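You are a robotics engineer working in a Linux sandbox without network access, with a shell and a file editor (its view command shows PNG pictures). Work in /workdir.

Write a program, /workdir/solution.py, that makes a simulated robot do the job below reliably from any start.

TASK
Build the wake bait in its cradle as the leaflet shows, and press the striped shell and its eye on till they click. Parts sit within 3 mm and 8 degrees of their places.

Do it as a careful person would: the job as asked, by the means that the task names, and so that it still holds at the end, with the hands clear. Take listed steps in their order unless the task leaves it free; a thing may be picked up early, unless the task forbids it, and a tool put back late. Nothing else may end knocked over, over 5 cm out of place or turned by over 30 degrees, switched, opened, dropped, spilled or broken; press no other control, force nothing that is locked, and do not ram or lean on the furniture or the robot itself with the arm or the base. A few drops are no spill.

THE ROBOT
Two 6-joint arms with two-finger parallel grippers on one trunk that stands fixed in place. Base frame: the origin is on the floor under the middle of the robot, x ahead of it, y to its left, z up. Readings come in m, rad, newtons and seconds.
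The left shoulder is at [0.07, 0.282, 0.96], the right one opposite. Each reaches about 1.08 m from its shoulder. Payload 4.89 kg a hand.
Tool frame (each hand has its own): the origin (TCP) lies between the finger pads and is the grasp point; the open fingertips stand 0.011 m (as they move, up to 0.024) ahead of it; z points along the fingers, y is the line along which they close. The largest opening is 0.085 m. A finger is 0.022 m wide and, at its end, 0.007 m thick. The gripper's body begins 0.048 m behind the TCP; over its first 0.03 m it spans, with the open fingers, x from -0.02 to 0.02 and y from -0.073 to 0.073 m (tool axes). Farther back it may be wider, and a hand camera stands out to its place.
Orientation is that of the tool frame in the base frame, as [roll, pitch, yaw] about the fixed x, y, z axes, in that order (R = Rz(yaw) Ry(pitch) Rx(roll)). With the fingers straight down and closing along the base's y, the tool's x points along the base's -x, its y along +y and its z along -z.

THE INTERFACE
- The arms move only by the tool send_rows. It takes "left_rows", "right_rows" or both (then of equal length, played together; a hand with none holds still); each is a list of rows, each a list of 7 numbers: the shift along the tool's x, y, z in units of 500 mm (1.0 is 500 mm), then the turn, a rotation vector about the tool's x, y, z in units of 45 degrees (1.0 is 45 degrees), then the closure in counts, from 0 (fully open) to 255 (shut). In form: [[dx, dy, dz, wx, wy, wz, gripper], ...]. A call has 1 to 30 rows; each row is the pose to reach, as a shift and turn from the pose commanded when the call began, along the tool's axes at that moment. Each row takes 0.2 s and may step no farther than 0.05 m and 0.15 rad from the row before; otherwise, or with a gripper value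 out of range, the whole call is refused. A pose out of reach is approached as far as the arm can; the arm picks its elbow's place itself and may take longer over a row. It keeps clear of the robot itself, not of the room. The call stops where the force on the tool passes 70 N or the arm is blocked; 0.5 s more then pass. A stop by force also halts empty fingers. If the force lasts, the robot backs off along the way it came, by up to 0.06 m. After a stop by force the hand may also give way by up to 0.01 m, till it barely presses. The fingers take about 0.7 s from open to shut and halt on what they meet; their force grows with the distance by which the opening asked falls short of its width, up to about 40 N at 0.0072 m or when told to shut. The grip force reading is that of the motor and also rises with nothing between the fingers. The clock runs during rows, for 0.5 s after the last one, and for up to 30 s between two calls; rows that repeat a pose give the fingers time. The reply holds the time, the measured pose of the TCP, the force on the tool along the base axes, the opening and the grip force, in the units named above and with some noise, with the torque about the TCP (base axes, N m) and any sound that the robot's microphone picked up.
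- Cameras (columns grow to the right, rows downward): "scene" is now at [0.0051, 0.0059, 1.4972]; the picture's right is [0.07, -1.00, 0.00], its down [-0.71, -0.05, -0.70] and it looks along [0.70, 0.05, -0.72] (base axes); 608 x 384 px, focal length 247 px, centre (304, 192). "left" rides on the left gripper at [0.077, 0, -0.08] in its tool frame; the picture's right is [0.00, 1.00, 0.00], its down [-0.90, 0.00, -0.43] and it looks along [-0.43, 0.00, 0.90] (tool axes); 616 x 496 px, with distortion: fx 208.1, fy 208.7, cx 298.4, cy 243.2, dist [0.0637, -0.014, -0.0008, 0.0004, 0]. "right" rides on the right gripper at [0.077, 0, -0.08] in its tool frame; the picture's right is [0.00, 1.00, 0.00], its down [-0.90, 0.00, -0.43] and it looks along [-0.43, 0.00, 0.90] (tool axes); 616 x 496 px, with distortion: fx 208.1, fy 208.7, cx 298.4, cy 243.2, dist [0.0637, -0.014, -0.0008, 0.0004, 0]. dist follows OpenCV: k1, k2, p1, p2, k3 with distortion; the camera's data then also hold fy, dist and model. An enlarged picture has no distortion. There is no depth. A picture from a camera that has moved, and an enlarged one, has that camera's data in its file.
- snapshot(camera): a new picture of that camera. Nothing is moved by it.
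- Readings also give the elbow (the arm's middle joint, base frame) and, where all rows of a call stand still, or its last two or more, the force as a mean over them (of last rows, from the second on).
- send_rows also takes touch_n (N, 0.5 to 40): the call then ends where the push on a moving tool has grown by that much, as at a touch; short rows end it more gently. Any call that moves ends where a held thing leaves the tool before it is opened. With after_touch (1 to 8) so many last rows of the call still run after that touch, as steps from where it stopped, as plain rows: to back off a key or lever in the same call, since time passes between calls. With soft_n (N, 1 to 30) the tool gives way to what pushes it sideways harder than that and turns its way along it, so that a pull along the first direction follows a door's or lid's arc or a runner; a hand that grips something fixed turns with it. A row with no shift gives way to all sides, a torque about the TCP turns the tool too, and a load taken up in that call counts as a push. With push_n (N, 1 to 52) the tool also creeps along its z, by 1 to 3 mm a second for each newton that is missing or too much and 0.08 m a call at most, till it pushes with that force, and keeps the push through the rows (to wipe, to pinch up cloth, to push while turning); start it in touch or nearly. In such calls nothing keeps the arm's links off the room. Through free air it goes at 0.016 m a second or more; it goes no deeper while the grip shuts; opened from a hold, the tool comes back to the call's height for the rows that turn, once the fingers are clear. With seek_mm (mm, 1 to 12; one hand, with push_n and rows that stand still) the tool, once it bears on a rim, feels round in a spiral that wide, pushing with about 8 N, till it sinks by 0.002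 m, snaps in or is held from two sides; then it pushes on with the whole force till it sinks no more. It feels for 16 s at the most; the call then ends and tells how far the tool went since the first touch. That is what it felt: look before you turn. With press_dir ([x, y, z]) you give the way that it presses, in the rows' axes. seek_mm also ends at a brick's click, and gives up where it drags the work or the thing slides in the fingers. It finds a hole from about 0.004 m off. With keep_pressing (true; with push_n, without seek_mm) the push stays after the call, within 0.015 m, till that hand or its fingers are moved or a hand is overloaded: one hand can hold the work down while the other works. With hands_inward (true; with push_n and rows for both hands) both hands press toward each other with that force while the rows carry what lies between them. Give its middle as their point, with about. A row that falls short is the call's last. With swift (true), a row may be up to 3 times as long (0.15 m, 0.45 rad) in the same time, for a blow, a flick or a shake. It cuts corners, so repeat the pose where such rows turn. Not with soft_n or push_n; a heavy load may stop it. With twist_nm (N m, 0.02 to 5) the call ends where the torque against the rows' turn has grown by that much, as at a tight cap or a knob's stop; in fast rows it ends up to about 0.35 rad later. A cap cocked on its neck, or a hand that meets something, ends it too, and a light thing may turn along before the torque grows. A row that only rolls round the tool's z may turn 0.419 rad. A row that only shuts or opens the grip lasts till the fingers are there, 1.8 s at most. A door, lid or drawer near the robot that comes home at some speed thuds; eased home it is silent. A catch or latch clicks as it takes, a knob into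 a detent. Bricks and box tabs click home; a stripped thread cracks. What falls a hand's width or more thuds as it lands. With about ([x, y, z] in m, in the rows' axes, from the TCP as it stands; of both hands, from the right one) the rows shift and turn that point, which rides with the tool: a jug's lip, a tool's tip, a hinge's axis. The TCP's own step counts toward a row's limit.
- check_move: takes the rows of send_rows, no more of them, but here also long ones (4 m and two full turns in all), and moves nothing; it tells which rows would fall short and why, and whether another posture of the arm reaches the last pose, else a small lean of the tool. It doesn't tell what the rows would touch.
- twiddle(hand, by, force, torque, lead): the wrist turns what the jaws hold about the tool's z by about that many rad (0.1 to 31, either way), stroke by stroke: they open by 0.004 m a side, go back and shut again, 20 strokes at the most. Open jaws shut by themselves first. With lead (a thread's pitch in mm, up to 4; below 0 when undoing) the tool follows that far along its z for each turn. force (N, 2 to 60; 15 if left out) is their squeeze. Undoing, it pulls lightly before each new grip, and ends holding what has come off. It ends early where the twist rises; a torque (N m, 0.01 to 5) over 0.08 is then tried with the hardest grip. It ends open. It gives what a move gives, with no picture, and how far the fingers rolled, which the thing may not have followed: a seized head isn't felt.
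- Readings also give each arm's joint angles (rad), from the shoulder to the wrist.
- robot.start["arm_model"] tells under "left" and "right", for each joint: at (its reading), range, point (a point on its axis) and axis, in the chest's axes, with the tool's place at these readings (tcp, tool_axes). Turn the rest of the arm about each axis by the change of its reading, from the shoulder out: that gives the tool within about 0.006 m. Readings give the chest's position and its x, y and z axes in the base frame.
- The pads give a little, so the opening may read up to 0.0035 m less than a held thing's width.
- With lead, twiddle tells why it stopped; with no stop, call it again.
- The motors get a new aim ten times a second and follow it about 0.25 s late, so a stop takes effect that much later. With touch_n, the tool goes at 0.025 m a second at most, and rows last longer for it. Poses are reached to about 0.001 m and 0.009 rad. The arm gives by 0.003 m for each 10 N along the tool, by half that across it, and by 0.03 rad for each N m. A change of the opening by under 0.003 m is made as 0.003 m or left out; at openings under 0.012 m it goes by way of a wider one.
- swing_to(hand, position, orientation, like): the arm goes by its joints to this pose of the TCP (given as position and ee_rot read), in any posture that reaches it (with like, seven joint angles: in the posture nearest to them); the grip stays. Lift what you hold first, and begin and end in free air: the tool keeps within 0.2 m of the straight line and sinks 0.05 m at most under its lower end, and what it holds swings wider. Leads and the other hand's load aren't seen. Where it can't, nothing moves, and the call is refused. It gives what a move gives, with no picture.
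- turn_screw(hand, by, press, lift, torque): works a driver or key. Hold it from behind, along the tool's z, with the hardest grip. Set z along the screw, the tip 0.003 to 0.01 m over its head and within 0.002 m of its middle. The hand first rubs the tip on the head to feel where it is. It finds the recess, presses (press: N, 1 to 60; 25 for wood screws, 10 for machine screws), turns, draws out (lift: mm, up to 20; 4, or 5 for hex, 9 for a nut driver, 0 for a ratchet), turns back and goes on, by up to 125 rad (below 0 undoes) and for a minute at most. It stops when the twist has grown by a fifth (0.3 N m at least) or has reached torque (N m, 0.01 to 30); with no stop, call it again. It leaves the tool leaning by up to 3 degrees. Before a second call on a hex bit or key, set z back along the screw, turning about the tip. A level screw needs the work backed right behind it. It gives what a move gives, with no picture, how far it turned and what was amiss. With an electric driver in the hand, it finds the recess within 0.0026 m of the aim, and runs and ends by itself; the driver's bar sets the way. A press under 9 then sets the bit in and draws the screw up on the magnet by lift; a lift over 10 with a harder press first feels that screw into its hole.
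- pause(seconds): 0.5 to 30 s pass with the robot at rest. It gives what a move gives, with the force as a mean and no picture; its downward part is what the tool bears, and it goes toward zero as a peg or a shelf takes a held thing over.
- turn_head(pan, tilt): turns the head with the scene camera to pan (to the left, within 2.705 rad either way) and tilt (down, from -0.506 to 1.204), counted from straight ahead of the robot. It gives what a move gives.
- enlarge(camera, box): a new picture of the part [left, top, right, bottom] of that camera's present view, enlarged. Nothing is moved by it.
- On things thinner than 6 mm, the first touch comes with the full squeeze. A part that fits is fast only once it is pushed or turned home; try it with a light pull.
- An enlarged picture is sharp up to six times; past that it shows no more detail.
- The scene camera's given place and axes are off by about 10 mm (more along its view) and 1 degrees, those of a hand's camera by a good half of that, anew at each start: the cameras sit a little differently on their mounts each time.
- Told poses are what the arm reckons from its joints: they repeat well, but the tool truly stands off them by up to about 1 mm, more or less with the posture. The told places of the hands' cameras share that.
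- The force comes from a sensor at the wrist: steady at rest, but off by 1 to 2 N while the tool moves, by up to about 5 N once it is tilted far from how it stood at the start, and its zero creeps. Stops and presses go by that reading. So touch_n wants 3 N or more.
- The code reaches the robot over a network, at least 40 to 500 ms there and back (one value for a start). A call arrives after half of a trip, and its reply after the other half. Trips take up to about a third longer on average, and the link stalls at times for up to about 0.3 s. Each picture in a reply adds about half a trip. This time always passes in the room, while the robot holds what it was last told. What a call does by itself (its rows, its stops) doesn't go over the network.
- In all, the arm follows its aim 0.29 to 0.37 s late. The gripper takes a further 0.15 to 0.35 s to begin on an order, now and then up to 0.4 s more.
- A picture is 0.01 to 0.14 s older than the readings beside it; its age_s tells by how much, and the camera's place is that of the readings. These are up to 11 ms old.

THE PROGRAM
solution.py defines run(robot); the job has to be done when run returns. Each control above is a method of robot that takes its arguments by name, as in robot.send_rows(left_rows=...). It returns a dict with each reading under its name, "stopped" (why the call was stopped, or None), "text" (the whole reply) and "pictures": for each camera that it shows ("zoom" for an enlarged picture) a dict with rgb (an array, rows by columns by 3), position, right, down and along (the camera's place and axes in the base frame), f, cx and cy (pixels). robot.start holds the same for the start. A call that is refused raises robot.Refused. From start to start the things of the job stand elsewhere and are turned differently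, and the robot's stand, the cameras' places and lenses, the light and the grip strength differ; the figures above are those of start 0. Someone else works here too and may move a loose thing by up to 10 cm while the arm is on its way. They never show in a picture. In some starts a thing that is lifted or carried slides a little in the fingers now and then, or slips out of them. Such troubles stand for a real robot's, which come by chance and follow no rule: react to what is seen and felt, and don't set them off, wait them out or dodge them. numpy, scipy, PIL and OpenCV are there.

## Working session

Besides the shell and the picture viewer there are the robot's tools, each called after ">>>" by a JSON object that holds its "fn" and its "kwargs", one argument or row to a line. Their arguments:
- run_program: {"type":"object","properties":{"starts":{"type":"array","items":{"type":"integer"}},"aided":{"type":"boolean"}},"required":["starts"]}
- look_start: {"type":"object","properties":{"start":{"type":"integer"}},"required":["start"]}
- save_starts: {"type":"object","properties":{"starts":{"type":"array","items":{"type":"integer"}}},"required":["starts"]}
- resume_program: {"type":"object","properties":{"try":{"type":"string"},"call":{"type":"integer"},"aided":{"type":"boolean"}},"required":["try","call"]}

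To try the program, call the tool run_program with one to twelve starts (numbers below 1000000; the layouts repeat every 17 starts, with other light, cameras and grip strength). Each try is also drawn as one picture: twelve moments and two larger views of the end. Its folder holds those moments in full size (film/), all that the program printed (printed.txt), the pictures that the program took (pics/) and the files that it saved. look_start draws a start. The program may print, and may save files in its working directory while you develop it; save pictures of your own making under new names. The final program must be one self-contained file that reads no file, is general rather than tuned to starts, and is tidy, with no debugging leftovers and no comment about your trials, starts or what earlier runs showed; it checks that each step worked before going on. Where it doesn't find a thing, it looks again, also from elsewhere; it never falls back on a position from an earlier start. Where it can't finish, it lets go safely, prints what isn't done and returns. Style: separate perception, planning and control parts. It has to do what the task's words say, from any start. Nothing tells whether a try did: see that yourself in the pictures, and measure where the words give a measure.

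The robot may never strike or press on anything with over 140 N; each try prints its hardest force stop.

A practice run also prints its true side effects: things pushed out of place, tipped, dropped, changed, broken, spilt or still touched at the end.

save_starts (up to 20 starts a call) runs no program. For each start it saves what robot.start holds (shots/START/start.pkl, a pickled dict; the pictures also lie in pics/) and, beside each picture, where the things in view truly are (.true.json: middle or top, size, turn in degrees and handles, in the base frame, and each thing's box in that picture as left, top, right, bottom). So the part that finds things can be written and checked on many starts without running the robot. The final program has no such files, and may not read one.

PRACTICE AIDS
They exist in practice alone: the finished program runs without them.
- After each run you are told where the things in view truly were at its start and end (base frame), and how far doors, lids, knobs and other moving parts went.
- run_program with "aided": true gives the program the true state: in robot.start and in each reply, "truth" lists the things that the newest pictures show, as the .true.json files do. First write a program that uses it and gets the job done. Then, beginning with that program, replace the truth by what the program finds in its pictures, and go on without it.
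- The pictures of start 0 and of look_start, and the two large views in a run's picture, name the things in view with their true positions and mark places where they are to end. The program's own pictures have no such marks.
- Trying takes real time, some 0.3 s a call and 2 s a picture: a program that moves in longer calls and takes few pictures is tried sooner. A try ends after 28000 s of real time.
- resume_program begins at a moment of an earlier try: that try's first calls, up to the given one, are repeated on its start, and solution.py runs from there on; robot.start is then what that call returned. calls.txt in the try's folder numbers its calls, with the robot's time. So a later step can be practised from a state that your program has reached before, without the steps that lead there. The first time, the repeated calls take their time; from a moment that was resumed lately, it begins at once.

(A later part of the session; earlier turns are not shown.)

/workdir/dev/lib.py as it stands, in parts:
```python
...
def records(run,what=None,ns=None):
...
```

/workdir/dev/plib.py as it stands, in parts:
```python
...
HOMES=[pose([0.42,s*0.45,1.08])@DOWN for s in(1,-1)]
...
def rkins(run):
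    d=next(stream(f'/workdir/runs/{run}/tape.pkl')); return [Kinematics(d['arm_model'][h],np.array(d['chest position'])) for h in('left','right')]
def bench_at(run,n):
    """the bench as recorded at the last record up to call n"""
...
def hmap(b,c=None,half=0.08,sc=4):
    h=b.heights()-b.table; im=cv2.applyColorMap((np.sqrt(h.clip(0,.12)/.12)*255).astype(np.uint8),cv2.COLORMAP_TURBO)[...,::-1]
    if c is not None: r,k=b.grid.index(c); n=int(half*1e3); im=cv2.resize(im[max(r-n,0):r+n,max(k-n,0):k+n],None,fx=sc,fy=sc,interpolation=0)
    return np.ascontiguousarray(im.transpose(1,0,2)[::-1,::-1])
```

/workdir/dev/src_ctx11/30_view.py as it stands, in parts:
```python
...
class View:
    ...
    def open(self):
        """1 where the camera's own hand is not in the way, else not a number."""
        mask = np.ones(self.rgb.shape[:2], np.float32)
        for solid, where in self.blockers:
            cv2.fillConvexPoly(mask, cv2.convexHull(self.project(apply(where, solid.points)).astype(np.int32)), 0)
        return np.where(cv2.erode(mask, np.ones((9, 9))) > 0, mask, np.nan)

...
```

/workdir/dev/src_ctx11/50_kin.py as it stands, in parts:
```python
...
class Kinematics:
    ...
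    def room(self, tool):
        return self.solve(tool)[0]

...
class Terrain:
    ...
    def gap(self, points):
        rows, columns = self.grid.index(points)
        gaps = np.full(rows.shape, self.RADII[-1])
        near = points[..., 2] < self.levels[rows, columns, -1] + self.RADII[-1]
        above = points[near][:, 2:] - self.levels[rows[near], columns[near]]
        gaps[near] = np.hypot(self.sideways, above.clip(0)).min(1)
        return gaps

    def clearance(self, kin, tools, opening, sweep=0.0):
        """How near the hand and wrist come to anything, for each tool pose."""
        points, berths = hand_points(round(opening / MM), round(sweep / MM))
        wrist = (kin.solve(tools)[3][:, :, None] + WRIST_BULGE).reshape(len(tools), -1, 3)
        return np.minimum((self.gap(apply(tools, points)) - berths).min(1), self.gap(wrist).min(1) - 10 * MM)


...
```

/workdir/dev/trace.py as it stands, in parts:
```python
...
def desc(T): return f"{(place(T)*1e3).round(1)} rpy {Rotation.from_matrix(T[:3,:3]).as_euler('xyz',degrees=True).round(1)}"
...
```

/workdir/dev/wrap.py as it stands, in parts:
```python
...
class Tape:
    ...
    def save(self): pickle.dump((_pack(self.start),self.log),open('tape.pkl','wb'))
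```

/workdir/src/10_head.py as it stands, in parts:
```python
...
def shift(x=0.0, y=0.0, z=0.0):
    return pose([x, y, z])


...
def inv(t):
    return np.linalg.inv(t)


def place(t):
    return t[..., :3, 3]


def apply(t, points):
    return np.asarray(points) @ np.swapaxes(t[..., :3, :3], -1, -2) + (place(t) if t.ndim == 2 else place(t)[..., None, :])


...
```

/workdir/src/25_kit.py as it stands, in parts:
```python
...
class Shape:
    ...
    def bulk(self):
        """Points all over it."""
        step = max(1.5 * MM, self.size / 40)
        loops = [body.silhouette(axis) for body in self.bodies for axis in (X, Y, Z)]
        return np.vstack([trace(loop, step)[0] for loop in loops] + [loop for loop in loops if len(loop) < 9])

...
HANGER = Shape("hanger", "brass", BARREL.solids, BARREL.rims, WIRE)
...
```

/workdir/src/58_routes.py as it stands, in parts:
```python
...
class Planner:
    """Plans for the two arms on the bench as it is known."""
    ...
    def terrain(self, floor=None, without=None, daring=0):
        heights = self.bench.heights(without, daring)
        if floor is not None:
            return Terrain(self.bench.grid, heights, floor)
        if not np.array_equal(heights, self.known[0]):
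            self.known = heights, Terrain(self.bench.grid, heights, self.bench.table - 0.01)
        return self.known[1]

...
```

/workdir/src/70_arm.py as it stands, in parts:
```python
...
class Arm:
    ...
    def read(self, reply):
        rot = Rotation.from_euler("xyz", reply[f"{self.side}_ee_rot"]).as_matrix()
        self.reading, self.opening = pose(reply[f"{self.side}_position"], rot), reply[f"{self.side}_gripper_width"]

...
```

```bash
cd /workdir; grep -n "" runs/032_start20/trace.txt | sed -n '/ 49[0-9] /,$p' | head -50; cat dev/trace.py; cat src/55_grips.py | sed -n 95,170p; cat src/20_hand.py
```

```text
181:[ 491   209]    close [771. 205. 763.] ball 0.56/0.88=0.490 [771.9 204.6 766.3] rpy [-1.2  0.  -8.6] TRUE e1.2 t0
182:[ 497   211]    close [ 891. -282.  747.] hanger 0.54/0.93=0.504 [ 891.7 -283.3  744.8] rpy [89.1 -1.8 15.6] TRUE e1.7 t90
183:[ 503   212]    close [720. 205. 772.] ball 0.57/0.81=0.465 [721.9 204.6 766.4] rpy [1.9 2.1 5. ] TRUE e1.2 t0
184:[ 509   213]    close [671. 204. 761.] ball 0.56/0.69=0.388 [672.2 204.5 766.4] rpy [-3.4 -4.  -1.7] TRUE e1.4 t0
185:[ 516   216]    close [ 730. -220.  773.] lip 0.42/0.71=0.299 [ 730.7 -220.7  767.7] rpy [  0.7  -0.4 -90.1] TRUE e1.0 t0
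186:[ 516   216]    missing [] rss 732
187:[ 516   217]    plan from_bench hanger@[ 892. -283.  746.] (8.85 route[R pick(lean 10/0 yaw 15 w2 o8) HANDOVER])
188:[ 516   217] pick right hanger@[ 892. -283.  746.] (lean 10/0 yaw 15 w2 o8)
189:[ 517   217]    jaws 7.6 -> 7.9
190:[ 521   218]    fit approach hanger 1.00 moved [-0.25 -0.2   0.15] TRUE e1.9 t90
191:[ 524   218]    jaws -3.5 -> 2.2
192:[ 526   218]    in hand hanger 1.00 [26.5 -0.  27.6] rpy [-87.    8.1 179.3] change [-0.08 -0.02  0.08] [-2.9  1.9 -1.2] TRUE e1.1 t90
193:[ 526   219]    plan from_hand 1 route[R HANDOVER]
194:[ 526   219] hand_over right route[R HANDOVER]
195:[ 526   219] !! hand_over Trouble there is no free way for the hand
196:[ 526   219] !! there is no free way for the hand
197:[ 526   220]    plan from_hand 1 route[R HANDOVER]
198:[ 526   220] hand_over right route[R HANDOVER]
199:[ 526   220] !! hand_over Trouble there is no free way for the hand
200:[ 526   220] !! there is no free way for the hand
201:[ 526   221]    plan from_hand 1 route[R HANDOVER]
202:[ 526   221] hand_over right route[R HANDOVER]
203:[ 526   221] !! hand_over Trouble there is no free way for the hand
204:[ 526   221] !! there is no free way for the hand
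205:[ 526   222]    plan from_hand 1 route[R HANDOVER]
206:[ 526   222] hand_over right route[R HANDOVER]
207:[ 526   222] !! hand_over Trouble there is no free way for the hand
208:[ 526   222] !! there is no free way for the hand
209:[ 526   223]    plan from_hand 1 route[R HANDOVER]
210:[ 526   223] hand_over right route[R HANDOVER]
211:[ 526   223] !! hand_over Trouble there is no free way for the hand
212:[ 526   223] !! there is no free way for the hand
213:[ 526   224]    plan from_hand 1 route[R HANDOVER]
214:[ 526   224] hand_over right route[R HANDOVER]
215:[ 526   224] !! hand_over Trouble there is no free way for the hand
216:[ 526   224] !! there is no free way for the hand
217:[ 526   225]    plan from_hand 1 route[R HANDOVER]
218:[ 526   225] hand_over right route[R HANDOVER]
219:[ 526   225] !! hand_over Trouble there is no free way for the hand
220:[ 526   225] !! there is no free way for the hand
221:[ 526   226]    plan from_hand 1 route[R HANDOVER]
222:[ 526   226] hand_over right route[R HANDOVER]
223:[ 526   226] !! hand_over Trouble there is no free way for the hand
224:[ 526   226] !! there is no free way for the hand
225:[ 526   227]    plan from_hand 1 route[R HANDOVER]
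226:[ 526   227] hand_over right route[R HANDOVER]
227:[ 526   227] !! hand_over Trouble there is no free way for the hand
228:[ 526   227] !! there is no free way for the hand
229:[ 526   227]    plan from_hand 1 route[R HANDOVER]
230:[ 526   227] hand_over right route[R HANDOVER]
import pickle,copy,os,time,traceback,sys,resource
np.set_printoptions(precision=2,suppress=True,linewidth=190)
def desc(T): return f"{(place(T)*1e3).round(1)} rpy {Rotation.from_matrix(T[:3,:3]).as_euler('xyz',degrees=True).round(1)}"
def _pack(r):
    r=dict(r)
    if 'pictures' in r: r['pictures']={k:dict(p,rgb=cv2.imencode('.png',p['rgb'],[cv2.IMWRITE_PNG_COMPRESSION,1])[1]) for k,p in r['pictures'].items()}
    return r
def _unpack(r):
    r=dict(r)
    if 'pictures' in r: r['pictures']={k:dict(p,rgb=cv2.imdecode(p['rgb'],cv2.IMREAD_COLOR)) for k,p in r['pictures'].items()}
    return r
class EndOfTape(BaseException): pass
def read_tape(path):
    with open(path,'rb') as f:
        while True:
            try: yield pickle.load(f)
            except EOFError: return
class Tape:
    def __init__(self,robot,path=None,upto=10**9):
        self.robot=robot; self.n=0; self.upto=upto if path else 0; self.Refused=getattr(robot,'Refused',RuntimeError)
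        self.old=read_tape(path) if path else None
        self.start=_unpack(next(self.old)) if path else robot.start
        self.out=open('tape.pkl','wb') if robot else None; self.put(_pack(self.start)); self.last=self.start; self.truth=[]; self.clock=0
    def put(self,x):
        if self.out: pickle.dump(x,self.out); self.out.flush()
    def __getattr__(self,name):
        def call(**kw):
            self.n+=1
            if self.n<=self.upto:
                e=next(self.old,None)
                if e is None: raise EndOfTape('end')
                if e[0]!=name: raise EndOfTape(f'call {self.n}: {name} but tape has {e[0]}')
                self.put(e); r=_unpack(e[2])
            elif self.robot is None: raise EndOfTape('upto')
            else:
                r=getattr(self.robot,name)(**kw); self.put((name,kw,_pack(r)))
            self.last=r; self.clock=r.get('clock',self.clock)
            if name=='enlarge': self.truth=r.get('truth',[])
            if r.get('heard'): note('   heard',r['heard'])
            if r.get('stopped') and 'as was asked' not in r['stopped']: note('   STOPPED',r['stopped'])
            return r
        return call
class G: tape=None; f=None; job=None; hook=None
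def note(*a):
    print(f'[{G.tape.n:4d} {time.process_time():5.0f}]',*a,file=G.f,flush=True)
_fit=fit; KEYS=(SLUG,BALL,HANGER,EYE,LIP)
def fit(shape,at,views,reaches,slack,*a,**k):
    r=_fit(shape,at,views,reaches,slack,*a,**k); who=sys._getframe(1).f_code.co_name
    if who in('approach','refit_base','confirm','hand_over'):
        note('   fit',who,shape.name,'%.2f'%r.support,'moved',desc(inv(at)@r.pose) if who!='approach' else (place(r.pose)-place(at))*1e3,tnear(r) if shape in KEYS else '')
        if G.hook: G.hook(who,shape,at,views,r,a,k)
    return r
_in_hand=in_hand
def in_hand(shape,held,tool,view,*a):
    r=_in_hand(shape,held,tool,view,*a); h=inv(tool)@r.pose
    note('   in hand',shape.name,'%.2f'%r.support,desc(h),'change',(place(h)-place(held))*1e3,np.degrees(rotvec(h@inv(held))).round(1),tnear(r))
    if G.hook: G.hook('in_hand',shape,tool@held,[view],r,(),{})
    return r
_find_large=find_large
def find_large(shape,*a,**k):
    r=_find_large(shape,*a,**k); note('   large',shape.name,'%.2f'%r.support,desc(r.pose)); return r
_close_up=close_up
def close_up(kind,views,spot,floor):
    r=_close_up(kind,views,spot,floor)
    note('   close',(spot*1e3).round(),*(['%s %.2f/%.2f=%.3f %s'%(r.shape.name,r.likeness,r.support,r.promise,desc(r.pose)),tnear(r)] if r else [kind[0].name,'nothing']))
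    return r
def tnear(r):
    c=apply(r.pose,[0.012,0,0]) if r.shape is HANGER else place(r.pose)
    T=[(np.linalg.norm(c-t['centre']),t) for t in G.tape.truth if r.shape.name.split()[0] in t['name']]
    if not T: return ''
    e,t=min(T,key=lambda x:x[0]); return 'TRUE e%.1f t%s'%(e*1e3,t.get('tilt')) if e<0.015 else 'false'
_calibrate=calibrate
def calibrate(s,g):
    r=_calibrate(s,g); note('   calibrated',len(s),desc(r[0]),'%.2f'%(r[1]*1e3)); return r
def lean(T): return 'lean %d/%d yaw %d'%(np.degrees(np.arcsin(T[2,0].clip(-1,1))),np.degrees(np.arcsin(T[2,1].clip(-1,1))),np.degrees(heading(T@DOWN)))
def short(x):
    if isinstance(x,Arm): return x.side
    if isinstance(x,Step): return '<'+x.name+'>'
    if isinstance(x,Fit): return f'{x.shape.name}@{(place(x.pose)*1e3).round()}'
    if isinstance(x,Stance): return f'({lean(x.tool)} w{x.width*1e3:.0f} o{x.opening*1e3:.0f})'
    if isinstance(x,Route): return 'route['+' '.join(['LR'[x.hand]]+[k+short(v) for k,v in(('pick',x.pick),('put',x.put)) if v]+(['HANDOVER'] if x.handover else []))+']'
    if isinstance(x,(float,np.floating)): return '%.2f'%x
    if isinstance(x,tuple): return '('+' '.join(map(short,x))+')'
    if isinstance(x,np.ndarray) and x.shape==(3,): return str((x*1e3).round())
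    return '' if isinstance(x,(np.ndarray,list,Load)) else str(x)[:30]
def spy(cls,name,after=None,before=True):
    f=getattr(cls,name)
    def g(self,*a,**k):
        if before: note(name,*map(short,a))
        try: r=f(self,*a,**k)
        except Trouble as e:
            if before: note('!!',name,type(e).__name__,e)
            raise
        except Exception:
            if before: note('!! EXC',name,traceback.format_exc())
            raise
        if after: after(self,a,r)
        return r
    setattr(cls,name,g)
def truths(names=None):
    return ' | '.join(f"{t['name'].split()[-1]} {t['centre']} y{t.get('yaw')} t{t.get('tilt')}" for t in G.tape.truth if names is None or any(n in t['name'] for n in names))
for n in('pick','set_down','rake','drag','hand_over','insert','press','write_off'): spy(Fitter,n)
for n in('calibrate','find_board','find_again','inspect'): spy(Surveyor,n)
spy(Surveyor,'take_stock',lambda s,a,r:note('   missing',[(k.name,s.bench.missing(k)) for k in PINCHES if s.bench.missing(k)],'rss',resource.getrusage(0).ru_maxrss//1000))
for n in('from_bench','from_hand','rake','drag'): spy(Planner,n,lambda s,a,r,n=n:note('   plan',n,*map(short,a[:1]),short(r)),False)
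def _low(s,a,r):
    b=G.job.bench; t='   lower touch %s F %s'%(r,G.tape.last.get(s.side+'_ft_force'))
    if s.load: st=b.pending()[0]; t+=' part-seat %s'%(apply(inv(b.lure),place(s.tool@s.load.held))*1e3-apply(inv(b.lure),place(b.seat(st)))*1e3)
    else: t+=' tip z %.1f'%((s.tool[2,3]-tip_reach(0)-b.lure[2,3])*1e3)
    note(t)
spy(Arm,'lower',_low,False)
spy(Arm,'feel',lambda s,a,r:r and sys._getframe(2).f_code.co_name!='lower' and note('   touched',(place(s.tool)-place(a[0]))*1e3),False)
spy(Arm,'push',lambda s,a,r:note('   push',a,G.tape.last.get(s.side+'_ft_force'),'z %.1f'%((s.tool[2,3]-tip_reach(0)-G.job.bench.lure[2,3])*1e3)),False)
spy(Arm,'jaws',lambda s,a,r:a[0]<0.085 and note('   jaws %.1f -> %.1f'%(a[0]*1e3,s.opening*1e3)),False)
spy(Surveyor,'hints',lambda s,a,r:r and note('   hints',' '.join('%s%.2f'%(h.shape.name[0],h.promise) for h in r[:30])),False)
_adv=Job.advance
def _adv2(s,st):
    try: _adv(s,st)
    except Trouble as e:
        if 'no hand' in str(e) or 'there is no' in str(e): note('!!',e)
        raise
    except Exception: note('!! EXC',traceback.format_exc()); raise
Job.advance=_adv2
spy(Job,'__init__',lambda s,a,r:setattr(G,'job',s),False)
spy(Bench,'build',lambda s,a,r:note('BUILT',a[0].name),False)
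_run=run
def run(robot,path=None,upto=10**9):
    if robot is not None and os.path.exists('/workdir/dev/resume.txt'):
        path,upto=open('/workdir/dev/resume.txt').read().split(); path=f'/workdir/runs/{path}/tape.pkl'; upto=int(upto)
    G.f=open('trace.txt','w') if robot is not None else sys.stdout; G.tape=Tape(robot,path,upto)
    try: _run(G.tape)
    except Exception: traceback.print_exc(); traceback.print_exc(file=G.f)
    note('end clock',G.tape.clock); print('calls',G.tape.n,'cpu %.0f'%time.process_time(),'clock',G.tape.clock,'rss',resource.getrusage(0).ru_maxrss//1000)
_refit=refit
def refit(shape,at,views,*a,**k):
    r=_refit(shape,at,views,*a,**k); who=sys._getframe(1).f_code.co_name
    if who in('sits','confirm'):
        note('   fit',who,shape.name,'%.2f'%r.support,'moved',desc(inv(at)@r.pose),tnear(r) if shape in KEYS else '')
        if G.hook: G.hook(who,shape,at,views,r,a,{})
    return r
class Stance:
    """A hand at a part: the poses of both, and how far the pads are apart when shut and when opened."""
    tool: np.ndarray
    part: np.ndarray
    width: float
    opening: float


def best_of(bounds, evaluate, limit=500):
    """The cheapest (cost, result) of an evaluation whose costs never lie under the bounds."""
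    best = np.inf, None
    for i in np.argsort(bounds)[:limit]:
        if bounds[i] + 0.03 >= best[0]:
            break
        best = cheaper(best, evaluate(i))
    return best


def tightness(gap, least, ample):
    """A cost that grows from 0 at an ample gap to 1 at the least one, and is infinite beyond."""
    return np.where(gap < least, np.inf, ramp(gap, ample, least) ** 2)


def aversion(tools, shunned):
    """A cost for tool poses that are like those in which something went wrong."""
    return sum(1.5 * (distance(tools, tool) < 0.03) * ramp(np.linalg.norm(tools - tool, axis=(1, 2)), 0.9, 0.2) for tool in shunned)


class Stances:
    """What it costs one hand to hold a part at a given place, for each of some grips.

    Spares are the amounts by which the pads may open. The part may be held higher by up to the drop.
    """

    STEEPEST = 0.76

    def __init__(self, kin, terrain, shape, at, grips, spares, drop=0.0, shunned=()):
        self.kin, self.terrain, self.grips, self.spares = kin, terrain, grips, spares
        parts = at @ SYMMETRIES[shape]
        self.rows, columns = np.nonzero(-grips.tools[:, :3, 2] @ parts[:, 2, :3].T > np.cos(self.STEEPEST))
        tools = parts[columns] @ grips.tools[self.rows]
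        tips = apply(tools, fingertips(grips.widths[self.rows], grips.spans[self.rows] + min(spares)))
        height = tips[..., 2].min(1) - terrain.floor
        lift = np.clip(1.8 * MM - height, 0, drop)
        raised = pose(lift[:, None] * Z)
        self.tools, self.parts = raised @ tools, raised @ parts[columns]
        room = np.minimum(kin.room(self.tools), kin.room(shift(z=0.035) @ self.tools))
        lean, camera_low = angle_between(tools[:, :3, 2], -Z), (-tools[:, 2, 0]).clip(0)
        self.costs = (1.5 * lean ** 2 + 0.3 * lean + 2 * camera_low ** 2 + 3 * abs(tools[:, 2, 1]) * (shape is not BALL) + 150 * lift
                      + 0.6 * tightness(room, 2 * MM, 20 * MM) + 0.6 * tightness(height + lift, 0.6 * MM, 2.2 * MM))
        self.costs += aversion(tools, shunned)
        possible = np.isfinite(self.costs)
        self.costs[possible] += 4 * (terrain.gap(apply(self.tools[possible], SIGHT_LINE)).min(1) == 0)
        crowding = 2 * tightness(terrain.gap(tips[possible] + lift[possible, None, None] * Z).min(1), 0.4 * MM, 5 * MM)
        self.bounds = np.full(len(grips.costs), np.inf)
        np.minimum.at(self.bounds, self.rows[possible], self.costs[possible] + crowding)
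        self.best = functools.lru_cache(maxsize=None)(self.best)

    def best(self, grip):
        """The cost of a grip with the whole hand taken into account, and its best stance."""
        options, best = np.flatnonzero((self.rows == grip) & np.isfinite(self.costs)), (np.inf, None)
        for spare in self.spares if len(options) else ():
            width, opening = self.grips.widths[grip], self.grips.spans[grip] + spare
            gaps = self.terrain.clearance(self.kin, self.tools[options], opening, opening - width)
            costs = self.costs[options] + 2 * tightness(gaps, 0.4 * MM, 5 * MM) + 100 * (max(self.spares) - spare)
            if costs.min() < best[0]:
                i = options[costs.argmin()]
                best = costs.min(), Stance(self.tools[i], self.parts[i], width, opening)
        return best

    def handiest(self, limit=500):
        """The cost and the stance of the best of all grips."""
        return best_of(self.bounds + self.grips.costs, lambda i: (self.best(i)[0] + self.grips.costs[i], self.best(i)[1]), limit)


# ======================================================================================
# Measures of the hand
# ======================================================================================

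FULL_OPENING = 85 * MM
TOUCH = 4       # the least force that the wrist tells for sure, in newtons
DOWN = pose(rot=np.diag([-1.0, 1.0, -1.0]))
SIGHT_LINE = np.linspace((20, 0, -5), (77, 0, -80), 7) * MM     # from between the pads to the camera
WRIST_BULGE = np.vstack([circle(0.06, n=12), circle(0.042, -0.042 * Z, 8), -0.06 * Z])


def tool_turn(yaw, lean=0.0):
    """Fingers down with the camera toward the robot, then leant (above 0 lifts the camera) and yawed."""
    return turn(Z, yaw) @ turn(Y, lean) @ DOWN


def tip_reach(opening):
    """How far the fingertips stand ahead of the tool's origin."""
    return np.sqrt(0.057 ** 2 - (opening / 2 - 0.006) ** 2) - 0.0327


def hand_blocks(opening, swept_to=None):
    """Bounds in millimetres of the blocks that enclose the hand; the pads may sweep to a smaller opening."""
    gap, tip = opening / 2 / MM, tip_reach(opening) / MM
    inner = gap if swept_to is None else swept_to / 2 / MM
    far = max(tip, tip_reach(2 * inner * MM) / MM)
    blocks = [((-20, 20), (-62, 62), (-100, -46)), ((-56, 38), (-38, 38), (-125, -82)),
              ((-40, 40), (-40, 40), (-190, -125)), ((60, 100), (-20, 20), (-120, -80))]
    for s in (1, -1):
        blocks += [((-11, 11), (s * inner, s * (gap + 7.5)), (tip - 38, far)),
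                   ((-7, 7), (s * (gap + 7), s * (gap + 13.5)), (tip - 38, tip - 6)),
                   ((-15, 15), (s * gap, s * (gap + 31)), (tip - 56, tip - 39)),
                   ((-20, 20), (s * gap, s * min(73, gap + 48)), (-80, tip - 56))]
    return blocks


def hand_solids(tool, opening):
    """The fingers and the palm as bodies that block a view; a narrow slit between the pads shows nothing of use."""
    return [(box(*bounds), tool) for bounds in hand_blocks(opening, opening * (opening > 4 * MM)) if bounds[2][1] > -80]


@functools.lru_cache(maxsize=None)
def hand_points(opening_mm, sweep_mm=0):
    """Points all over the hand, and the berth that each needs because of their spacing."""
    points, berths = [], []
    for bounds in hand_blocks(opening_mm * MM, (opening_mm - sweep_mm) * MM):
        spacing, berth = (4, 0) if bounds[2][1] > -10 else (13, 5)
        lattice = corners(*(np.linspace(low, high, int(np.ceil(abs(high - low) / spacing)) + 1) for low, high in bounds))
        points.append(lattice[np.any([np.isin(lattice[:, i], bounds[i]) for i in range(3)], 0)])
        berths += [berth] * len(points[-1])
    return np.vstack(points) * MM, np.array(berths) * MM


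def fingertips(width, opening):
    """Points on the ends of the fingers, shut to a width and opened; for arrays of both."""
    width, opening = np.broadcast_arrays(width, opening)
    edges = [(width / 2, tip_reach(width)), (opening / 2 + 3.5 * MM, tip_reach(opening)),
             (opening / 2 + 7.5 * MM, tip_reach(opening)), (width / 2 + 7.5 * MM, tip_reach(width))]
    return np.stack([np.stack([0 * y + x * MM, side * y, z], -1) for y, z in edges for side in (1, -1) for x in (-11, 0, 11)], -2)


def behind_finger(across, ahead):
    """Whether a finger hides points from the camera; they are given from the middle of its tip, along the tool's x and z."""
    return across < 11 * MM - 0.63 * ahead


def hand_hulls(width, opening):
    """Lower and upper corners of four boxes that hold the hand: pads, body, wrist and camera."""
    tip, half = tip_reach(width) / MM, opening / 2 / MM + 13.5
    return MM * np.array([[(-11, -half, tip - 39), (11, half, tip)], [(-20, -73, -100), (20, 73, tip - 39)],
                          [(-56, -40, -190), (40, 40, -82)], [(60, -20, -120), (100, 20, -80)]])
```

```bash
cd /workdir; cat > /tmp/a.py <<'E'
exec(open('/workdir/dev/plib.py').read())
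run='032_start20'
R=list(records(run,('in_hand',)))[-1]
print(R['n'],R.keys())
b=bench_at(run,R['n']); K=rkins(run); P=Planner(K,HOMES,b)
tool=R['views'][0].tool; print(desc(tool), desc(R['pose']))
held=inv(tool)@R['pose']; load=apply(held,HANGER.bulk[::3]); ter=P.terrain(); kin=K[1]
for dz in (0,.005,.01,.02,.03,.045,.06,.08,.12):
    t=(shift(z=dz)@tool)[None]
    print(dz,kin.room(t)*1e3,ter.clearance(kin,t,0.001)*1e3,ter.gap(apply(t,load)).min()*1e3)
from PIL import Image
Image.fromarray(hmap(b,place(tool),0.12,3)).save('/tmp/m.png')
E
python3 /tmp/a.py
```

```text
526 dict_keys(['what', 'n', 'views', 'shape', 'at', 'pose', 'support', 'bench', 'run', 'truth'])
[ 921.6 -274.7  802.3] rpy [-179.1  -10.3 -164.8] [ 891.8 -283.3  779.9] rpy [92.2  2.2 16. ]
0 [3.23] [6.5] 8.5
0.005 [2.62] [6.5] 8.5
0.01 [1.97] [7.33] 8.5
0.02 [0.59] [13.47] 8.5
0.03 [-0.9] [16.] 8.5
0.045 [-3.38] [16.] 8.5
0.06 [-6.12] [16.] 12.35362051479415
0.08 [-10.18] [16.] 26.000000000000004
0.12 [-19.67] [16.] 26.000000000000004
```

```bash
cd /workdir; grep -h "plan from_bench" runs/0{28,29,30,31,32}_start*/trace.txt /dev/null | wc -l; for f in runs/0{27,28,29,30,31,32}_start*/trace.txt; do grep "plan from_bench" $f | awk -v f=$f '{s=$0; sub(/.*\] \(/,"",s); c=s+0; if (c>7 || s ~ /^inf/) print f, $0}'; done | cut -c1-200 | head -70; grep -n -A14 "plan drag" runs/032_start20/trace.txt | cut -c1-170 | head -70
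```

```text
562
runs/027_start4/trace.txt [ 632   205]    plan from_bench slug@[786. -26. 774.] (inf None)
runs/028_start0/trace.txt [ 265    69]    plan from_bench slug@[693. 329. 745.] (inf None)
runs/028_start0/trace.txt [ 286    71]    plan from_bench slug@[693. 329. 745.] (inf None)
runs/028_start0/trace.txt [ 304    75]    plan from_bench slug@[693. 329. 745.] (inf None)
runs/028_start0/trace.txt [ 351    99]    plan from_bench slug@[694. 329. 746.] (inf None)
runs/028_start0/trace.txt [ 400   145]    plan from_bench slug@[694. 329. 746.] (7.57 route[L pick(lean 9/-2 yaw -91 w11 o22)])
runs/028_start0/trace.txt [ 411   149]    plan from_bench slug@[694. 329. 746.] (8.93 route[L pick(lean -9/2 yaw 88 w11 o22)])
runs/028_start3/trace.txt [ 174    87]    plan from_bench hanger@[ 825. -270.  745.] (inf None)
runs/028_start3/trace.txt [ 193    90]    plan from_bench hanger@[ 825. -270.  745.] (inf None)
runs/028_start3/trace.txt [ 381   260]    plan from_bench hanger@[ 825. -270.  745.] (inf None)
runs/028_start3/trace.txt [ 558   413]    plan from_bench hanger@[ 825. -270.  745.] (inf None)
runs/028_start3/trace.txt [ 770   571]    plan from_bench hanger@[ 825. -270.  745.] (inf None)
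runs/028_start3/trace.txt [ 847   629]    plan from_bench hanger@[ 825. -270.  745.] (inf None)
runs/028_start3/trace.txt [1024   783]    plan from_bench hanger@[ 825. -270.  745.] (inf None)
runs/028_start3/trace.txt [1199   913]    plan from_bench hanger@[ 825. -270.  745.] (inf None)
runs/028_start3/trace.txt [1282   971]    plan from_bench hanger@[ 825. -270.  745.] (inf None)
runs/028_start3/trace.txt [1358  1028]    plan from_bench hanger@[ 825. -270.  745.] (inf None)
runs/028_start3/trace.txt [1426  1091]    plan from_bench hanger@[ 825. -270.  745.] (inf None)
runs/028_start3/trace.txt [1464  1095]    plan from_bench hanger@[ 825. -270.  745.] (inf None)
runs/028_start3/trace.txt [1505  1099]    plan from_bench hanger@[ 825. -270.  745.] (inf None)
runs/028_start3/trace.txt [1570  1149]    plan from_bench hanger@[ 825. -270.  745.] (inf None)
runs/028_start3/trace.txt [1639  1202]    plan from_bench hanger@[ 825. -270.  745.] (inf None)
runs/028_start3/trace.txt [1697  1257]    plan from_bench hanger@[ 825. -270.  745.] (inf None)
runs/028_start3/trace.txt [1759  1314]    plan from_bench hanger@[ 825. -270.  745.] (inf None)
runs/028_start3/trace.txt [1822  1373]    plan from_bench hanger@[ 825. -270.  745.] (inf None)
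runs/028_start3/trace.txt [1897  1435]    plan from_bench hanger@[ 825. -270.  745.] (inf None)
runs/028_start3/trace.txt [1960  1498]    plan from_bench hanger@[ 825. -270.  745.] (inf None)
runs/028_start3/trace.txt [2011  1551]    plan from_bench hanger@[ 825. -270.  745.] (inf None)
runs/028_start3/trace.txt [2062  1604]    plan from_bench hanger@[ 825. -270.  745.] (inf None)
runs/028_start3/trace.txt [2119  1663]    plan from_bench hanger@[ 825. -270.  745.] (inf None)
runs/028_start3/trace.txt [2182  1721]    plan from_bench hanger@[ 825. -270.  745.] (inf None)
runs/028_start3/trace.txt [2251  1796]    plan from_bench hanger@[ 825. -270.  745.] (inf None)
runs/028_start3/trace.txt [2320  1867]    plan from_bench hanger@[ 825. -270.  745.] (inf None)
runs/028_start3/trace.txt [2383  1938]    plan from_bench hanger@[ 825. -270.  745.] (inf None)
runs/028_start3/trace.txt [2440  2009]    plan from_bench hanger@[ 825. -270.  745.] (inf None)
runs/028_start3/trace.txt [2491  2063]    plan from_bench hanger@[ 825. -270.  745.] (inf None)
runs/028_start3/trace.txt [2554  2125]    plan from_bench hanger@[ 825. -270.  745.] (inf None)
runs/028_start3/trace.txt [2623  2188]    plan from_bench hanger@[ 825. -270.  745.] (inf None)
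runs/028_start3/trace.txt [2686  2248]    plan from_bench hanger@[ 825. -270.  745.] (inf None)
runs/028_start4/trace.txt [ 608   203]    plan from_bench striped shell@[958. -96. 748.] (inf None)
runs/028_start4/trace.txt [ 624   206]    plan from_bench striped shell@[ 942. -100.  748.] (inf None)
runs/028_start5/trace.txt [ 450    99]    plan from_bench lip@[ 859. -146.  750.] (inf None)
runs/028_start5/trace.txt [ 461   101]    plan from_bench lip@[ 860. -145.  750.] (inf None)
runs/028_start5/trace.txt [ 517   125]    plan from_bench lip@[ 860. -145.  751.] (inf None)
runs/028_start5/trace.txt [ 573   153]    plan from_bench lip@[ 860. -145.  750.] (inf None)
runs/028_start5/trace.txt [ 584   155]    plan from_bench lip@[ 860. -145.  750.] (inf None)
runs/028_start5/trace.txt [ 640   182]    plan from_bench lip@[ 860. -145.  750.] (inf None)
runs/028_start5/trace.txt [ 651   183]    plan from_bench lip@[ 860. -145.  750.] (inf None)
runs/028_start5/trace.txt [ 661   185]    plan from_bench lip@[ 860. -145.  750.] (inf None)
runs/028_start5/trace.txt [ 717   209]    plan from_bench lip@[ 860. -145.  751.] (inf None)
runs/028_start5/trace.txt [ 728   210]    plan from_bench lip@[ 860. -145.  750.] (inf None)
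runs/028_start5/trace.txt [ 784   236]    plan from_bench lip@[ 860. -145.  750.] (inf None)
runs/028_start5/trace.txt [ 839   263]    plan from_bench lip@[ 860. -145.  751.] (inf None)
runs/028_start5/trace.txt [ 850   265]    plan from_bench lip@[ 860. -145.  750.] (inf None)
runs/028_start5/trace.txt [ 860   267]    plan from_bench lip@[ 860. -145.  750.] (inf None)
runs/028_start5/trace.txt [ 915   294]    plan from_bench lip@[ 860. -146.  750.] (inf None)
runs/028_start8/trace.txt [ 311   107]    plan from_bench slug@[837. 424. 745.] (8.41 route[L pick(lean 19/-7 yaw -96 w11 o22)])
runs/028_start8/trace.txt [ 332   114]    plan from_bench slug@[837. 424. 745.] (8.41 route[L pick(lean 19/-7 yaw -96 w11 o22)])
runs/028_start8/trace.txt [ 370   121]    plan from_bench slug@[837. 424. 745.] (8.51 route[L pick(lean 19/-7 yaw -96 w11 o22)])
runs/028_start8/trace.txt [ 531   147]    plan from_bench striped shell@[941.  15. 749.] (inf None)
runs/029_start11/trace.txt [ 243   114]    plan from_bench hanger@[ 828. -220.  746.] (8.56 route[R pick(lean 29/0 yaw 82 w34 o45)])
runs/029_start11/trace.txt [ 261   121]    plan from_bench hanger@[ 831. -221.  746.] (17.24 route[R pick(lean 29/0 yaw 69 w34 o40)])
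runs/029_start11/trace.txt [ 274   129]    plan from_bench hanger@[ 831. -221.  746.] (18.74 route[R pick(lean 29/0 yaw 69 w34 o40)])
runs/029_start11/trace.txt [ 287   136]    plan from_bench hanger@[ 831. -221.  746.] (19.60 route[R pick(lean 0/14 yaw -110 w10 o21)])
runs/029_start11/trace.txt [ 305   144]    plan from_bench hanger@[ 832. -221.  746.] (20.10 route[R pick(lean 0/-14 yaw 68 w10 o21)])
runs/029_start11/trace.txt [ 321   151]    plan from_bench hanger@[ 835. -222.  746.] (21.21 route[R pick(lean 29/0 yaw 69 w34 o40)])
runs/029_start11/trace.txt [ 334   157]    plan from_bench hanger@[ 835. -222.  746.] (21.60 route[R pick(lean 0/14 yaw -110 w10 o16)])
runs/029_start11/trace.txt [ 352   163]    plan from_bench hanger@[ 837. -222.  746.] (22.29 route[R pick(lean 0/-14 yaw 68 w10 o16)])
runs/029_start11/trace.txt [ 368   172]    plan from_bench hanger@[ 841. -223.  746.] (22.41 route[R pick(lean 29/0 yaw 69 w34 o45)])
runs/029_start11/trace.txt [ 381   179]    plan from_bench hanger@[ 841. -223.  746.] (22.51 route[R pick(lean 0/14 yaw -110 w10 o16)])
129:[ 279    98]    plan drag hanger@[ 825. -270.  746.] (5.71 (1 (lean 19/0 yaw 103 w0 o40) [-135.   -1.    0.]))
130-[ 279    98] drag right hanger@[ 825. -270.  746.] (lean 19/0 yaw 103 w0 o40) [-135.   -1.    0.]
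131-[ 280    98]    jaws 40.0 -> 40.0
132-[ 282    98]    fit approach hanger 0.98 moved [0.21 0.06 0.33] TRUE e1.8 t90
133-[ 284    98]    jaws 0.0 -> 0.0
134-[ 285    98]    touched [0.55 0.59 4.88]
135-[ 288    98] find_again hanger@[ 691. -271.  746.]
136-[ 295    99]    fit confirm hanger 0.03 moved [-0.4  0.4 -1.1] rpy [-0.6  2.1  1.1] false
137-[ 295   100]    close [ 691. -271.  746.] hanger nothing
138-[ 295   100] take_stock
139-[ 329   104]    large cradle 0.83 [716.2  50.7 764.1] rpy [ -0.2   0.1 -89.5]
140-[ 329   104]    large striped shell 0.80 [ 866.7 -123.1  749.3] rpy [ -0.3  -0.2 -93.8]
141-[ 329   127]    hints e0.32 s0.31 b0.30 s0.27 b0.27 s0.27 s0.26 h0.24 l0.24 s0.19 s0.18 s0.17 s0.26 s0.25 s0.23 h0.14 h0.10 s0.10 s0.09 s0.08 s0.08 s0.07 s0.07 s0.06 
142-[ 335   129]    close [769. 204. 770.] ball 0.55/0.87=0.484 [771.7 204.5 766.5] rpy [  1.4  11.9 -11.6] TRUE e1.0 t0
143-[ 341   131]    close [720. 205. 771.] ball 0.57/0.81=0.461 [722.  204.5 766.4] rpy [ 0.2 -4.7  0.1] TRUE e1.3 t0
--
149:[ 360   139]    plan drag hanger@[ 828. -268.  746.] (5.71 (1 (lean -19/0 yaw -76 w0 o40) [-135.   -1.    0.]))
150-[ 360   139] drag right hanger@[ 828. -268.  746.] (lean -19/0 yaw -76 w0 o40) [-135.   -1.    0.]
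151-[ 361   140]    jaws 40.0 -> 40.3
152-[ 364   140]    fit approach hanger 0.80 moved [-0.64  0.99  0.18] TRUE e1.0 t90
153-[ 366   140]    jaws 0.0 -> 0.0
154-[ 367   140]    touched [ 0.08 -0.18  4.96]
155-[ 370   140] find_again hanger@[ 692. -268.  746.]
156-[ 377   141]    fit confirm hanger 0.06 moved [-0.2 -2.1 -0.9] rpy [-0.5  4.2 -0.2] false
157-[ 377   142]    close [ 692. -268.  746.] hanger nothing
158-[ 377   142] take_stock
159-[ 411   146]    large cradle 0.83 [716.2  50.8 764. ] rpy [ 0.1 -0.  90.5]
160-[ 411   146]    large striped shell 0.78 [ 866.6 -123.1  749.5] rpy [ -0.4  -0.2 -93.7]
161-[ 411   169]    hints e0.35 s0.31 b0.29 s0.28 s0.27 s0.26 h0.25 s0.25 l0.22 s0.18 s0.17 s0.24 s0.24 s0.14 h0.14 s0.14 s0.23 s0.09 s0.09 h0.09 s0.08 s0.07 s0.07 l0.04 
162-[ 417   170]    close [671. 204. 760.] ball 0.56/0.69=0.383 [671.9 204.6 766.2] rpy [11.6  8.4  3.9] TRUE e1.2 t0
163-[ 423   172]    close [721. 204. 761.] ball 0.58/0.82=0.475 [722.1 204.4 766.4] rpy [-1.4  3.5  2.8] TRUE e1.3 t0
--
168:[ 435   180]    plan drag hanger@[ 830. -266.  746.] (5.22 (1 (lean 39/0 yaw 104 w0 o40) [131. -34.   0.]))
169-[ 435   180] drag right hanger@[ 830. -266.  746.] (lean 39/0 yaw 104 w0 o40) [131. -34.   0.]
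170-[ 436   180]    jaws 40.0 -> 39.6
171-[ 439   180]    fit approach hanger 0.99 moved [0.06 0.69 0.23] TRUE e1.8 t90
172-[ 441   180]    jaws 0.0 -> 0.0
173-[ 442   180]    touched [0.13 0.75 5.13]
174-[ 445   180] find_again hanger@[ 961. -300.  746.]
175-[ 452   181]    fit confirm hanger 0.00 moved [-0. -0.  0.] rpy [-0.  0.  0.] false
176-[ 452   182]    close [ 961. -300.  746.] hanger nothing
177-[ 452   182] take_stock
178-[ 485   186]    large cradle 0.83 [716.1  50.7 763.8] rpy [ 0.1 -0.1 90.5]
179-[ 485   186]    large striped shell 0.78 [ 866.7 -123.2  749.3] rpy [ -0.4  -0.1 -93.8]
180-[ 485   207]    hints e0.41 s0.31 s0.28 h0.26 s0.26 b0.26 s0.24 l0.23 s0.23 s0.18 s0.18 h0.17 s0.16 s0.25 b0.15 s0.24 s0.24 s0.09 s0.09 s0.08 s0.08 s0.08 h0.07 h0.07 
181-[ 491   209]    close [771. 205. 763.] ball 0.56/0.88=0.490 [771.9 204.6 766.3] rpy [-1.2  0.  -8.6] TRUE e1.2 t0
182-[ 497   211]    close [ 891. -282.  747.] hanger 0.54/0.93=0.504 [ 891.7 -283.3  744.8] rpy [89.1 -1.8 15.6] TRUE e1.7 t90
```

```bash
cd /workdir; cat src/10_head.py src/25_kit.py
```

```text
"""Build the wake bait in its cradle, in the order of the leaflet.

The file has five parts: geometry and the kit's measures, perception, planning, control, and the job.
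Lengths are in metres; a pose is a 4x4 matrix in the base frame unless its name says otherwise.
"""
import collections
import contextlib
import functools
import itertools
from dataclasses import dataclass, replace

import cv2
import numpy as np
from scipy import ndimage
from scipy.linalg import block_diag
from scipy.optimize import least_squares
from scipy.spatial import ConvexHull, cKDTree
from scipy.spatial.transform import Rotation

# ======================================================================================
# Geometry
# ======================================================================================

MM = 1e-3
X, Y, Z = np.eye(3)


class Trouble(Exception):
    """A step did not work."""


class Surprise(Trouble):
    """The bench is not as it was last seen."""


def cheaper(*options):
    """The first of the cheapest among some pairs of a cost and a result."""
    return min(options, key=lambda option: option[0])


def unit(v):
    v = np.asarray(v, float)
    return v / np.maximum(np.linalg.norm(v, axis=-1, keepdims=True), 1e-12)


def pose(p=(0, 0, 0), rot=np.eye(3)):
    p, rot = np.asarray(p, float), np.asarray(rot, float)
    out = np.zeros(np.broadcast_shapes(p.shape[:-1], rot.shape[:-2]) + (4, 4))
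    out[..., :3, :3], out[..., :3, 3], out[..., 3, 3] = rot, p, 1
    return out


def shift(x=0.0, y=0.0, z=0.0):
    return pose([x, y, z])


def turn(axis, angle=1.0):
    vec = np.asarray(angle, float)[..., None] * np.asarray(axis, float)
    return pose(rot=Rotation.from_rotvec(vec.reshape(-1, 3)).as_matrix().reshape(vec.shape + (3,)))


def inv(t):
    return np.linalg.inv(t)


def place(t):
    return t[..., :3, 3]


def apply(t, points):
    return np.asarray(points) @ np.swapaxes(t[..., :3, :3], -1, -2) + (place(t) if t.ndim == 2 else place(t)[..., None, :])


def rotvec(t):
    return Rotation.from_matrix(t[..., :3, :3]).as_rotvec()


def heading(t):
    return np.arctan2(t[..., 1, 0], t[..., 0, 0])


def level(t):
    """The pose with its tilt taken out."""
    return pose(place(t), turn(Z, heading(t))[:3, :3])


def distance(a, b):
    return np.linalg.norm(place(a) - place(b), axis=-1)


def angle_between(a, b):
    return np.arccos(np.clip((unit(a) * unit(b)).sum(-1), -1, 1))


def swing(a, b):
    """The least turn that takes direction a to direction b."""
    return turn(unit(np.cross(a, b)), angle_between(a, b))


def nudged(t, step):
    """The pose shifted by step[:3] and turned about its own origin by step[3:], along the outer axes."""
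    return pose(place(t) + step[:3], (turn(step[3:]) @ t)[:3, :3])


def slanted(azimuth, angle):
    """The direction that lies at an angle from straight up, toward an azimuth."""
    return np.array([np.sin(angle) * np.cos(azimuth), np.sin(angle) * np.sin(azimuth), np.cos(angle)])


def wrap(angle):
    return (angle + np.pi) % (2 * np.pi) - np.pi


def circle(radius, centre=(0, 0, 0), n=40):
    a = np.arange(n) * 2 * np.pi / n
    return np.c_[radius * np.cos(a), radius * np.sin(a), 0 * a] + centre


def tilts(rings):
    """No turn, then rings of turns about level axes, each ring given as (angle, count)."""
    return turn(np.vstack([0 * X, *(circle(angle, n=count) for angle, count in rings)]))


def spins(count):
    return turn(Z, np.arange(count) * 2 * np.pi / count)


def pairs(first, second):
    """Every product of a pose from the first stack and one from the second."""
    return (first[:, None] @ second[None]).reshape(-1, 4, 4)


def lathe(profile, n=40):
    return np.vstack([circle(r * MM, (0, 0, z * MM), n) for r, z in profile])


def corners(xs, ys, zs):
    return np.array(list(itertools.product(xs, ys, zs)), float)


def trace(loop, step):
    """Evenly spaced points along a closed polygon, with their directions."""
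    sides = np.roll(loop, -1, 0) - loop
    ends = np.cumsum(np.linalg.norm(sides, axis=1))
    count = max(8, int(ends[-1] / step))
    s = (np.arange(count) + 0.5) * ends[-1] / count
    i = np.searchsorted(ends, s)
    along = unit(sides[i])
    return loop[i] + sides[i] - along * (ends[i] - s)[:, None], along


# ======================================================================================
# Measures of the kit
# ======================================================================================

@dataclass(eq=False)
class Shape:
    """What a camera can see of a thing: convex bodies, flat rims (loop, normal), and thin bright lines."""
    name: str
    tint: str
    solids: list
    rims: tuple = ()
    lines: tuple = ()
    outlined: int = 1      # how many of the solids show their silhouette

    def bodies(self):
        """The solids, and the lines given some thickness."""
        return self.solids + [Solid((line[:, None] + corners(*[(-1, 1)] * 3) * WIRE_RADIUS).reshape(-1, 3)) for line in self.lines]

    def bulk(self):
        """Points all over it."""
        step = max(1.5 * MM, self.size / 40)
        loops = [body.silhouette(axis) for body in self.bodies for axis in (X, Y, Z)]
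        return np.vstack([trace(loop, step)[0] for loop in loops] + [loop for loop in loops if len(loop) < 9])

    def size(self):
        return np.ptp(np.vstack([body.points for body in self.bodies]), axis=0).max()


def prism(profile, half_thickness):
    return Solid(np.array([(x, y, z) for y, z in profile for x in (-half_thickness, half_thickness)]) * MM)


def plug(radius):
    """Body and end faces of a chamfered cylinder 18 mm long."""
    body = Solid(lathe([(radius - 1, -9), (radius, -8), (radius, 8), (radius - 1, 9)]))
    return body, [(circle((radius - 1) * MM, s * 9 * MM * Z), s * Z) for s in (1, -1)]


def dome(side):
    """A shell's outer body, above (1) or below (-1) its flat face."""
    a = np.linspace(0, np.pi, 17)
    across, up = np.sign(np.cos(a)) * abs(np.cos(a)) ** 0.6, np.sin(a).clip(0) ** 0.6
    return Solid(np.vstack([np.c_[0 * a + x, w * across, side * h * up] for x, w, h in STATIONS]))


# A shell's frame lies in its flat face, x toward the tail, y toward the back. Stations: x, half width, height.
STATIONS = MM * np.array([(-95, 6, 5), (-91, 12, 9), (-82, 18, 12.5), (-65, 23, 15.5), (-40, 26, 17.3),
                          (-10, 26.5, 17.5), (20, 25, 16.8), (50, 21, 15), (75, 16.5, 12.5), (95, 12, 10)])
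OUTLINE = np.vstack([STATIONS * [1, -1, 0], STATIONS[::-1] * [1, 1, 0]])
SHELL_DEPTH = STATIONS[:, 2].max()
HANGER_SEATS = [shift(x * MM, y * MM) @ turn(Z, np.radians(wire))
                for x, y, wire in ((-78, 0, 180), (-46, -8.5, -90), (52, -4, -90), (78, 0, 0))]
SLUG_SEATS = [shift(x * MM, -8.5 * MM) for x in (-22, 2, 26)]
BALL_SEATS = [shift(x * MM, 10.5 * MM) for x in (-10, -34, 14)]
POCKETS = [circle(r * MM, place(seat)) for seats, r in ((HANGER_SEATS, 5.27), (SLUG_SEATS, 5.77), (BALL_SEATS, 7.56))
           for seat in seats]
PEGS = MM * np.array([(-87.5, 21.7, 0), (-87.5, -21.7, 0), (68, 23.2, 0), (68, -23.2, 0), (101, 0, 0)])
SOCKET = np.array([-64, 7, 15.5]) * MM
PLATE_HEIGHT, BOARD_HEIGHT = 16 * MM, 8.5 * MM
USUAL_HEIGHT = 0.76                                     # of a bench: a first guess for the head's camera
FIXTURE_HEIGHT, CLUTTER_HEIGHT, LEAFLET_HEIGHT = 15 * MM, 85 * MM, 320 * MM

POCKETED = Shape("pocketed shell", "white", [dome(-1)], [(loop, Z) for loop in (OUTLINE, *POCKETS)], outlined=0)
STRIPED = Shape("striped shell", "paint", [dome(1)], [(circle(r * MM, SOCKET), Z) for r in (2.8, 6.9)])
BOARD_EDGE = corners((-0.17, 0.17), (-0.28, 0.28), (0,))[[0, 2, 3, 1]]
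BOARD = Shape("board", "board", [Solid(np.vstack([BOARD_EDGE, BOARD_EDGE - BOARD_HEIGHT * Z]))], [(BOARD_EDGE, Z)], outlined=0)
CRADLE = Shape("cradle", "blue", [box((-120, 120), (-60, 60), (-16, 0))]
               + [Solid(lathe([(5, 0), (5, 13), (3, 15)], 16) + peg) for peg in PEGS], lines=(OUTLINE + 0.6 * MM * Z,), outlined=0)
PLATE = Shape("cradle", "blue", CRADLE.solids[:1], [(corners((-0.12, 0.12), (-0.06, 0.06), (0,))[[0, 2, 3, 1]], Z)], outlined=0)
EYE_SOCKET = Shape("socket", "paint", [Solid(lathe([(7, -1), (7, 0)]) + SOCKET)], STRIPED.rims, outlined=0)
SLUG = Shape("slug", "grey", [plug(5.5)[0]], plug(5.5)[1])
BARREL = Shape("hanger", "brass", [plug(5)[0]], plug(5)[1])
WIRE_RADIUS = 0.8 * MM
WIRE = (np.array([(5.5, 0, 0), (19.5, 0, 0)]) * MM, circle(4.1 * MM, 24 * MM * X))
BARE_WIRE = Shape("hanger", "brass", BARREL.solids, lines=WIRE, outlined=0)
HANGER = Shape("hanger", "brass", BARREL.solids, BARREL.rims, WIRE)
BALL = Shape("ball", "grey", [Solid(lathe([(7 * np.sin(a), 7 * np.cos(a)) for a in np.linspace(0.1, np.pi - 0.1, 19)], 32))])
EYE = Shape("eye", "red", [Solid(lathe([(7, -2.15), (7, 2.95), (5.8, 5.1), (3.65, 6.45)])), Solid(lathe([(2.4, -6.5), (2.4, -2.15)], 20))],
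            [(circle(3.65 * MM, 6.45 * MM * Z), Z), (circle(2.4 * MM, -6.5 * MM * Z), -Z)], outlined=2)
LIP = Shape("lip", "lime", [prism([(y, s * z) for y, z in side for s in (1, -1)], 1.5)
                            for side in (((-24, 11.5), (-19, 17.5), (-9, 17.5), (6, 8)), ((6, 7.5), (22.7, 7.5), (24, 6.2)))],
            outlined=2)
FLIPS = turn(X, [0, np.pi])
SYMMETRIES = {POCKETED: spins(1), STRIPED: spins(1), HANGER: FLIPS, SLUG: pairs(spins(24), FLIPS), EYE: spins(24),
              LIP: turn(Y, [0, np.pi]), BALL: pairs(tilts(((0.25, 8), (0.5, 12))), spins(24))}

SHELLS = (POCKETED, STRIPED)
AXES = {BALL: 0 * Z[None], SLUG: Z[None], EYE: Z[None]}     # the directions that count, for parts that are round
LEADING_POINTS = {shape: MM * np.array(points) for shape, points in (
    (POCKETED, [(-85, 0, 0), (70, 0, 0)]), (STRIPED, [(-75, 0, 0), (70, 0, 0)]), (HANGER, [(0, 0, -9), (12, 0, 0)]),
    (SLUG, [(0, 0, -9)]), (BALL, [(0, 0, 0)]), (LIP, [(0, 8, -7.5), (0, 24, -7.5)]), (EYE, [(0, 0, -6.5)]))}


def askew(shape, first, second):
    """The angle by which two poses of a shape differ, its symmetries left aside."""
    axes, turns = AXES.get(shape, np.eye(3)), (inv(first) @ second @ SYMMETRIES[shape])[:, :3, :3]
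    return np.linalg.norm(axes @ turns - axes, axis=2).max(1).min()


@dataclass(eq=False)
class Step:
    """One part of the lure, with its seat in the frame of the pocketed shell."""
    name: str
    shape: Shape
    seat: np.ndarray
    entry: float                # height over its seat at which it meets what it goes into
    sunk: float                 # height over its seat below which it is in
    drop: float = 0.0           # how far it may fall into its seat when let go
    floor: float = 0.0          # level in the shell's frame that the fingertips stay above
    crown: np.ndarray = None    # where it is pressed, in the shell's frame


STEPS = [
    Step("pocketed shell", POCKETED, shift(), 15 * MM, 3.5 * MM, floor=-SHELL_DEPTH),
    *(Step(f"{name} hanger", HANGER, seat, 9 * MM, 5 * MM, 3 * MM)
      for name, seat in zip(("nose", "front belly", "rear belly", "tail"), HANGER_SEATS)),
    *(Step(f"{name} slug", SLUG, seat, 9 * MM, 5 * MM, 3 * MM) for name, seat in zip(("front", "middle", "rear"), SLUG_SEATS)),
    *(Step(f"{name} ball", BALL, shift(z=0.7 * MM) @ seat, 7 * MM, 6 * MM, 4.5 * MM)
      for name, seat in zip(("middle", "front", "rear"), BALL_SEATS)),
    Step("diving lip", LIP, shift(-63 * MM, -31.5 * MM, MM), 6.5 * MM, 2.5 * MM, floor=-SHELL_DEPTH),
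    Step("striped shell", STRIPED, shift(), 9 * MM, 2.5 * MM, crown=np.array([-10 * MM, 0, SHELL_DEPTH])),
    Step("eye", EYE, pose(SOCKET + 2.5 * MM * Z), 3 * MM, 1.2 * MM, floor=SOCKET[2] + 0.5 * MM, crown=SOCKET + 9 * MM * Z),
]
LOWER_SHELL, UPPER_SHELL = (step for step in STEPS if step.shape in (POCKETED, STRIPED))
```

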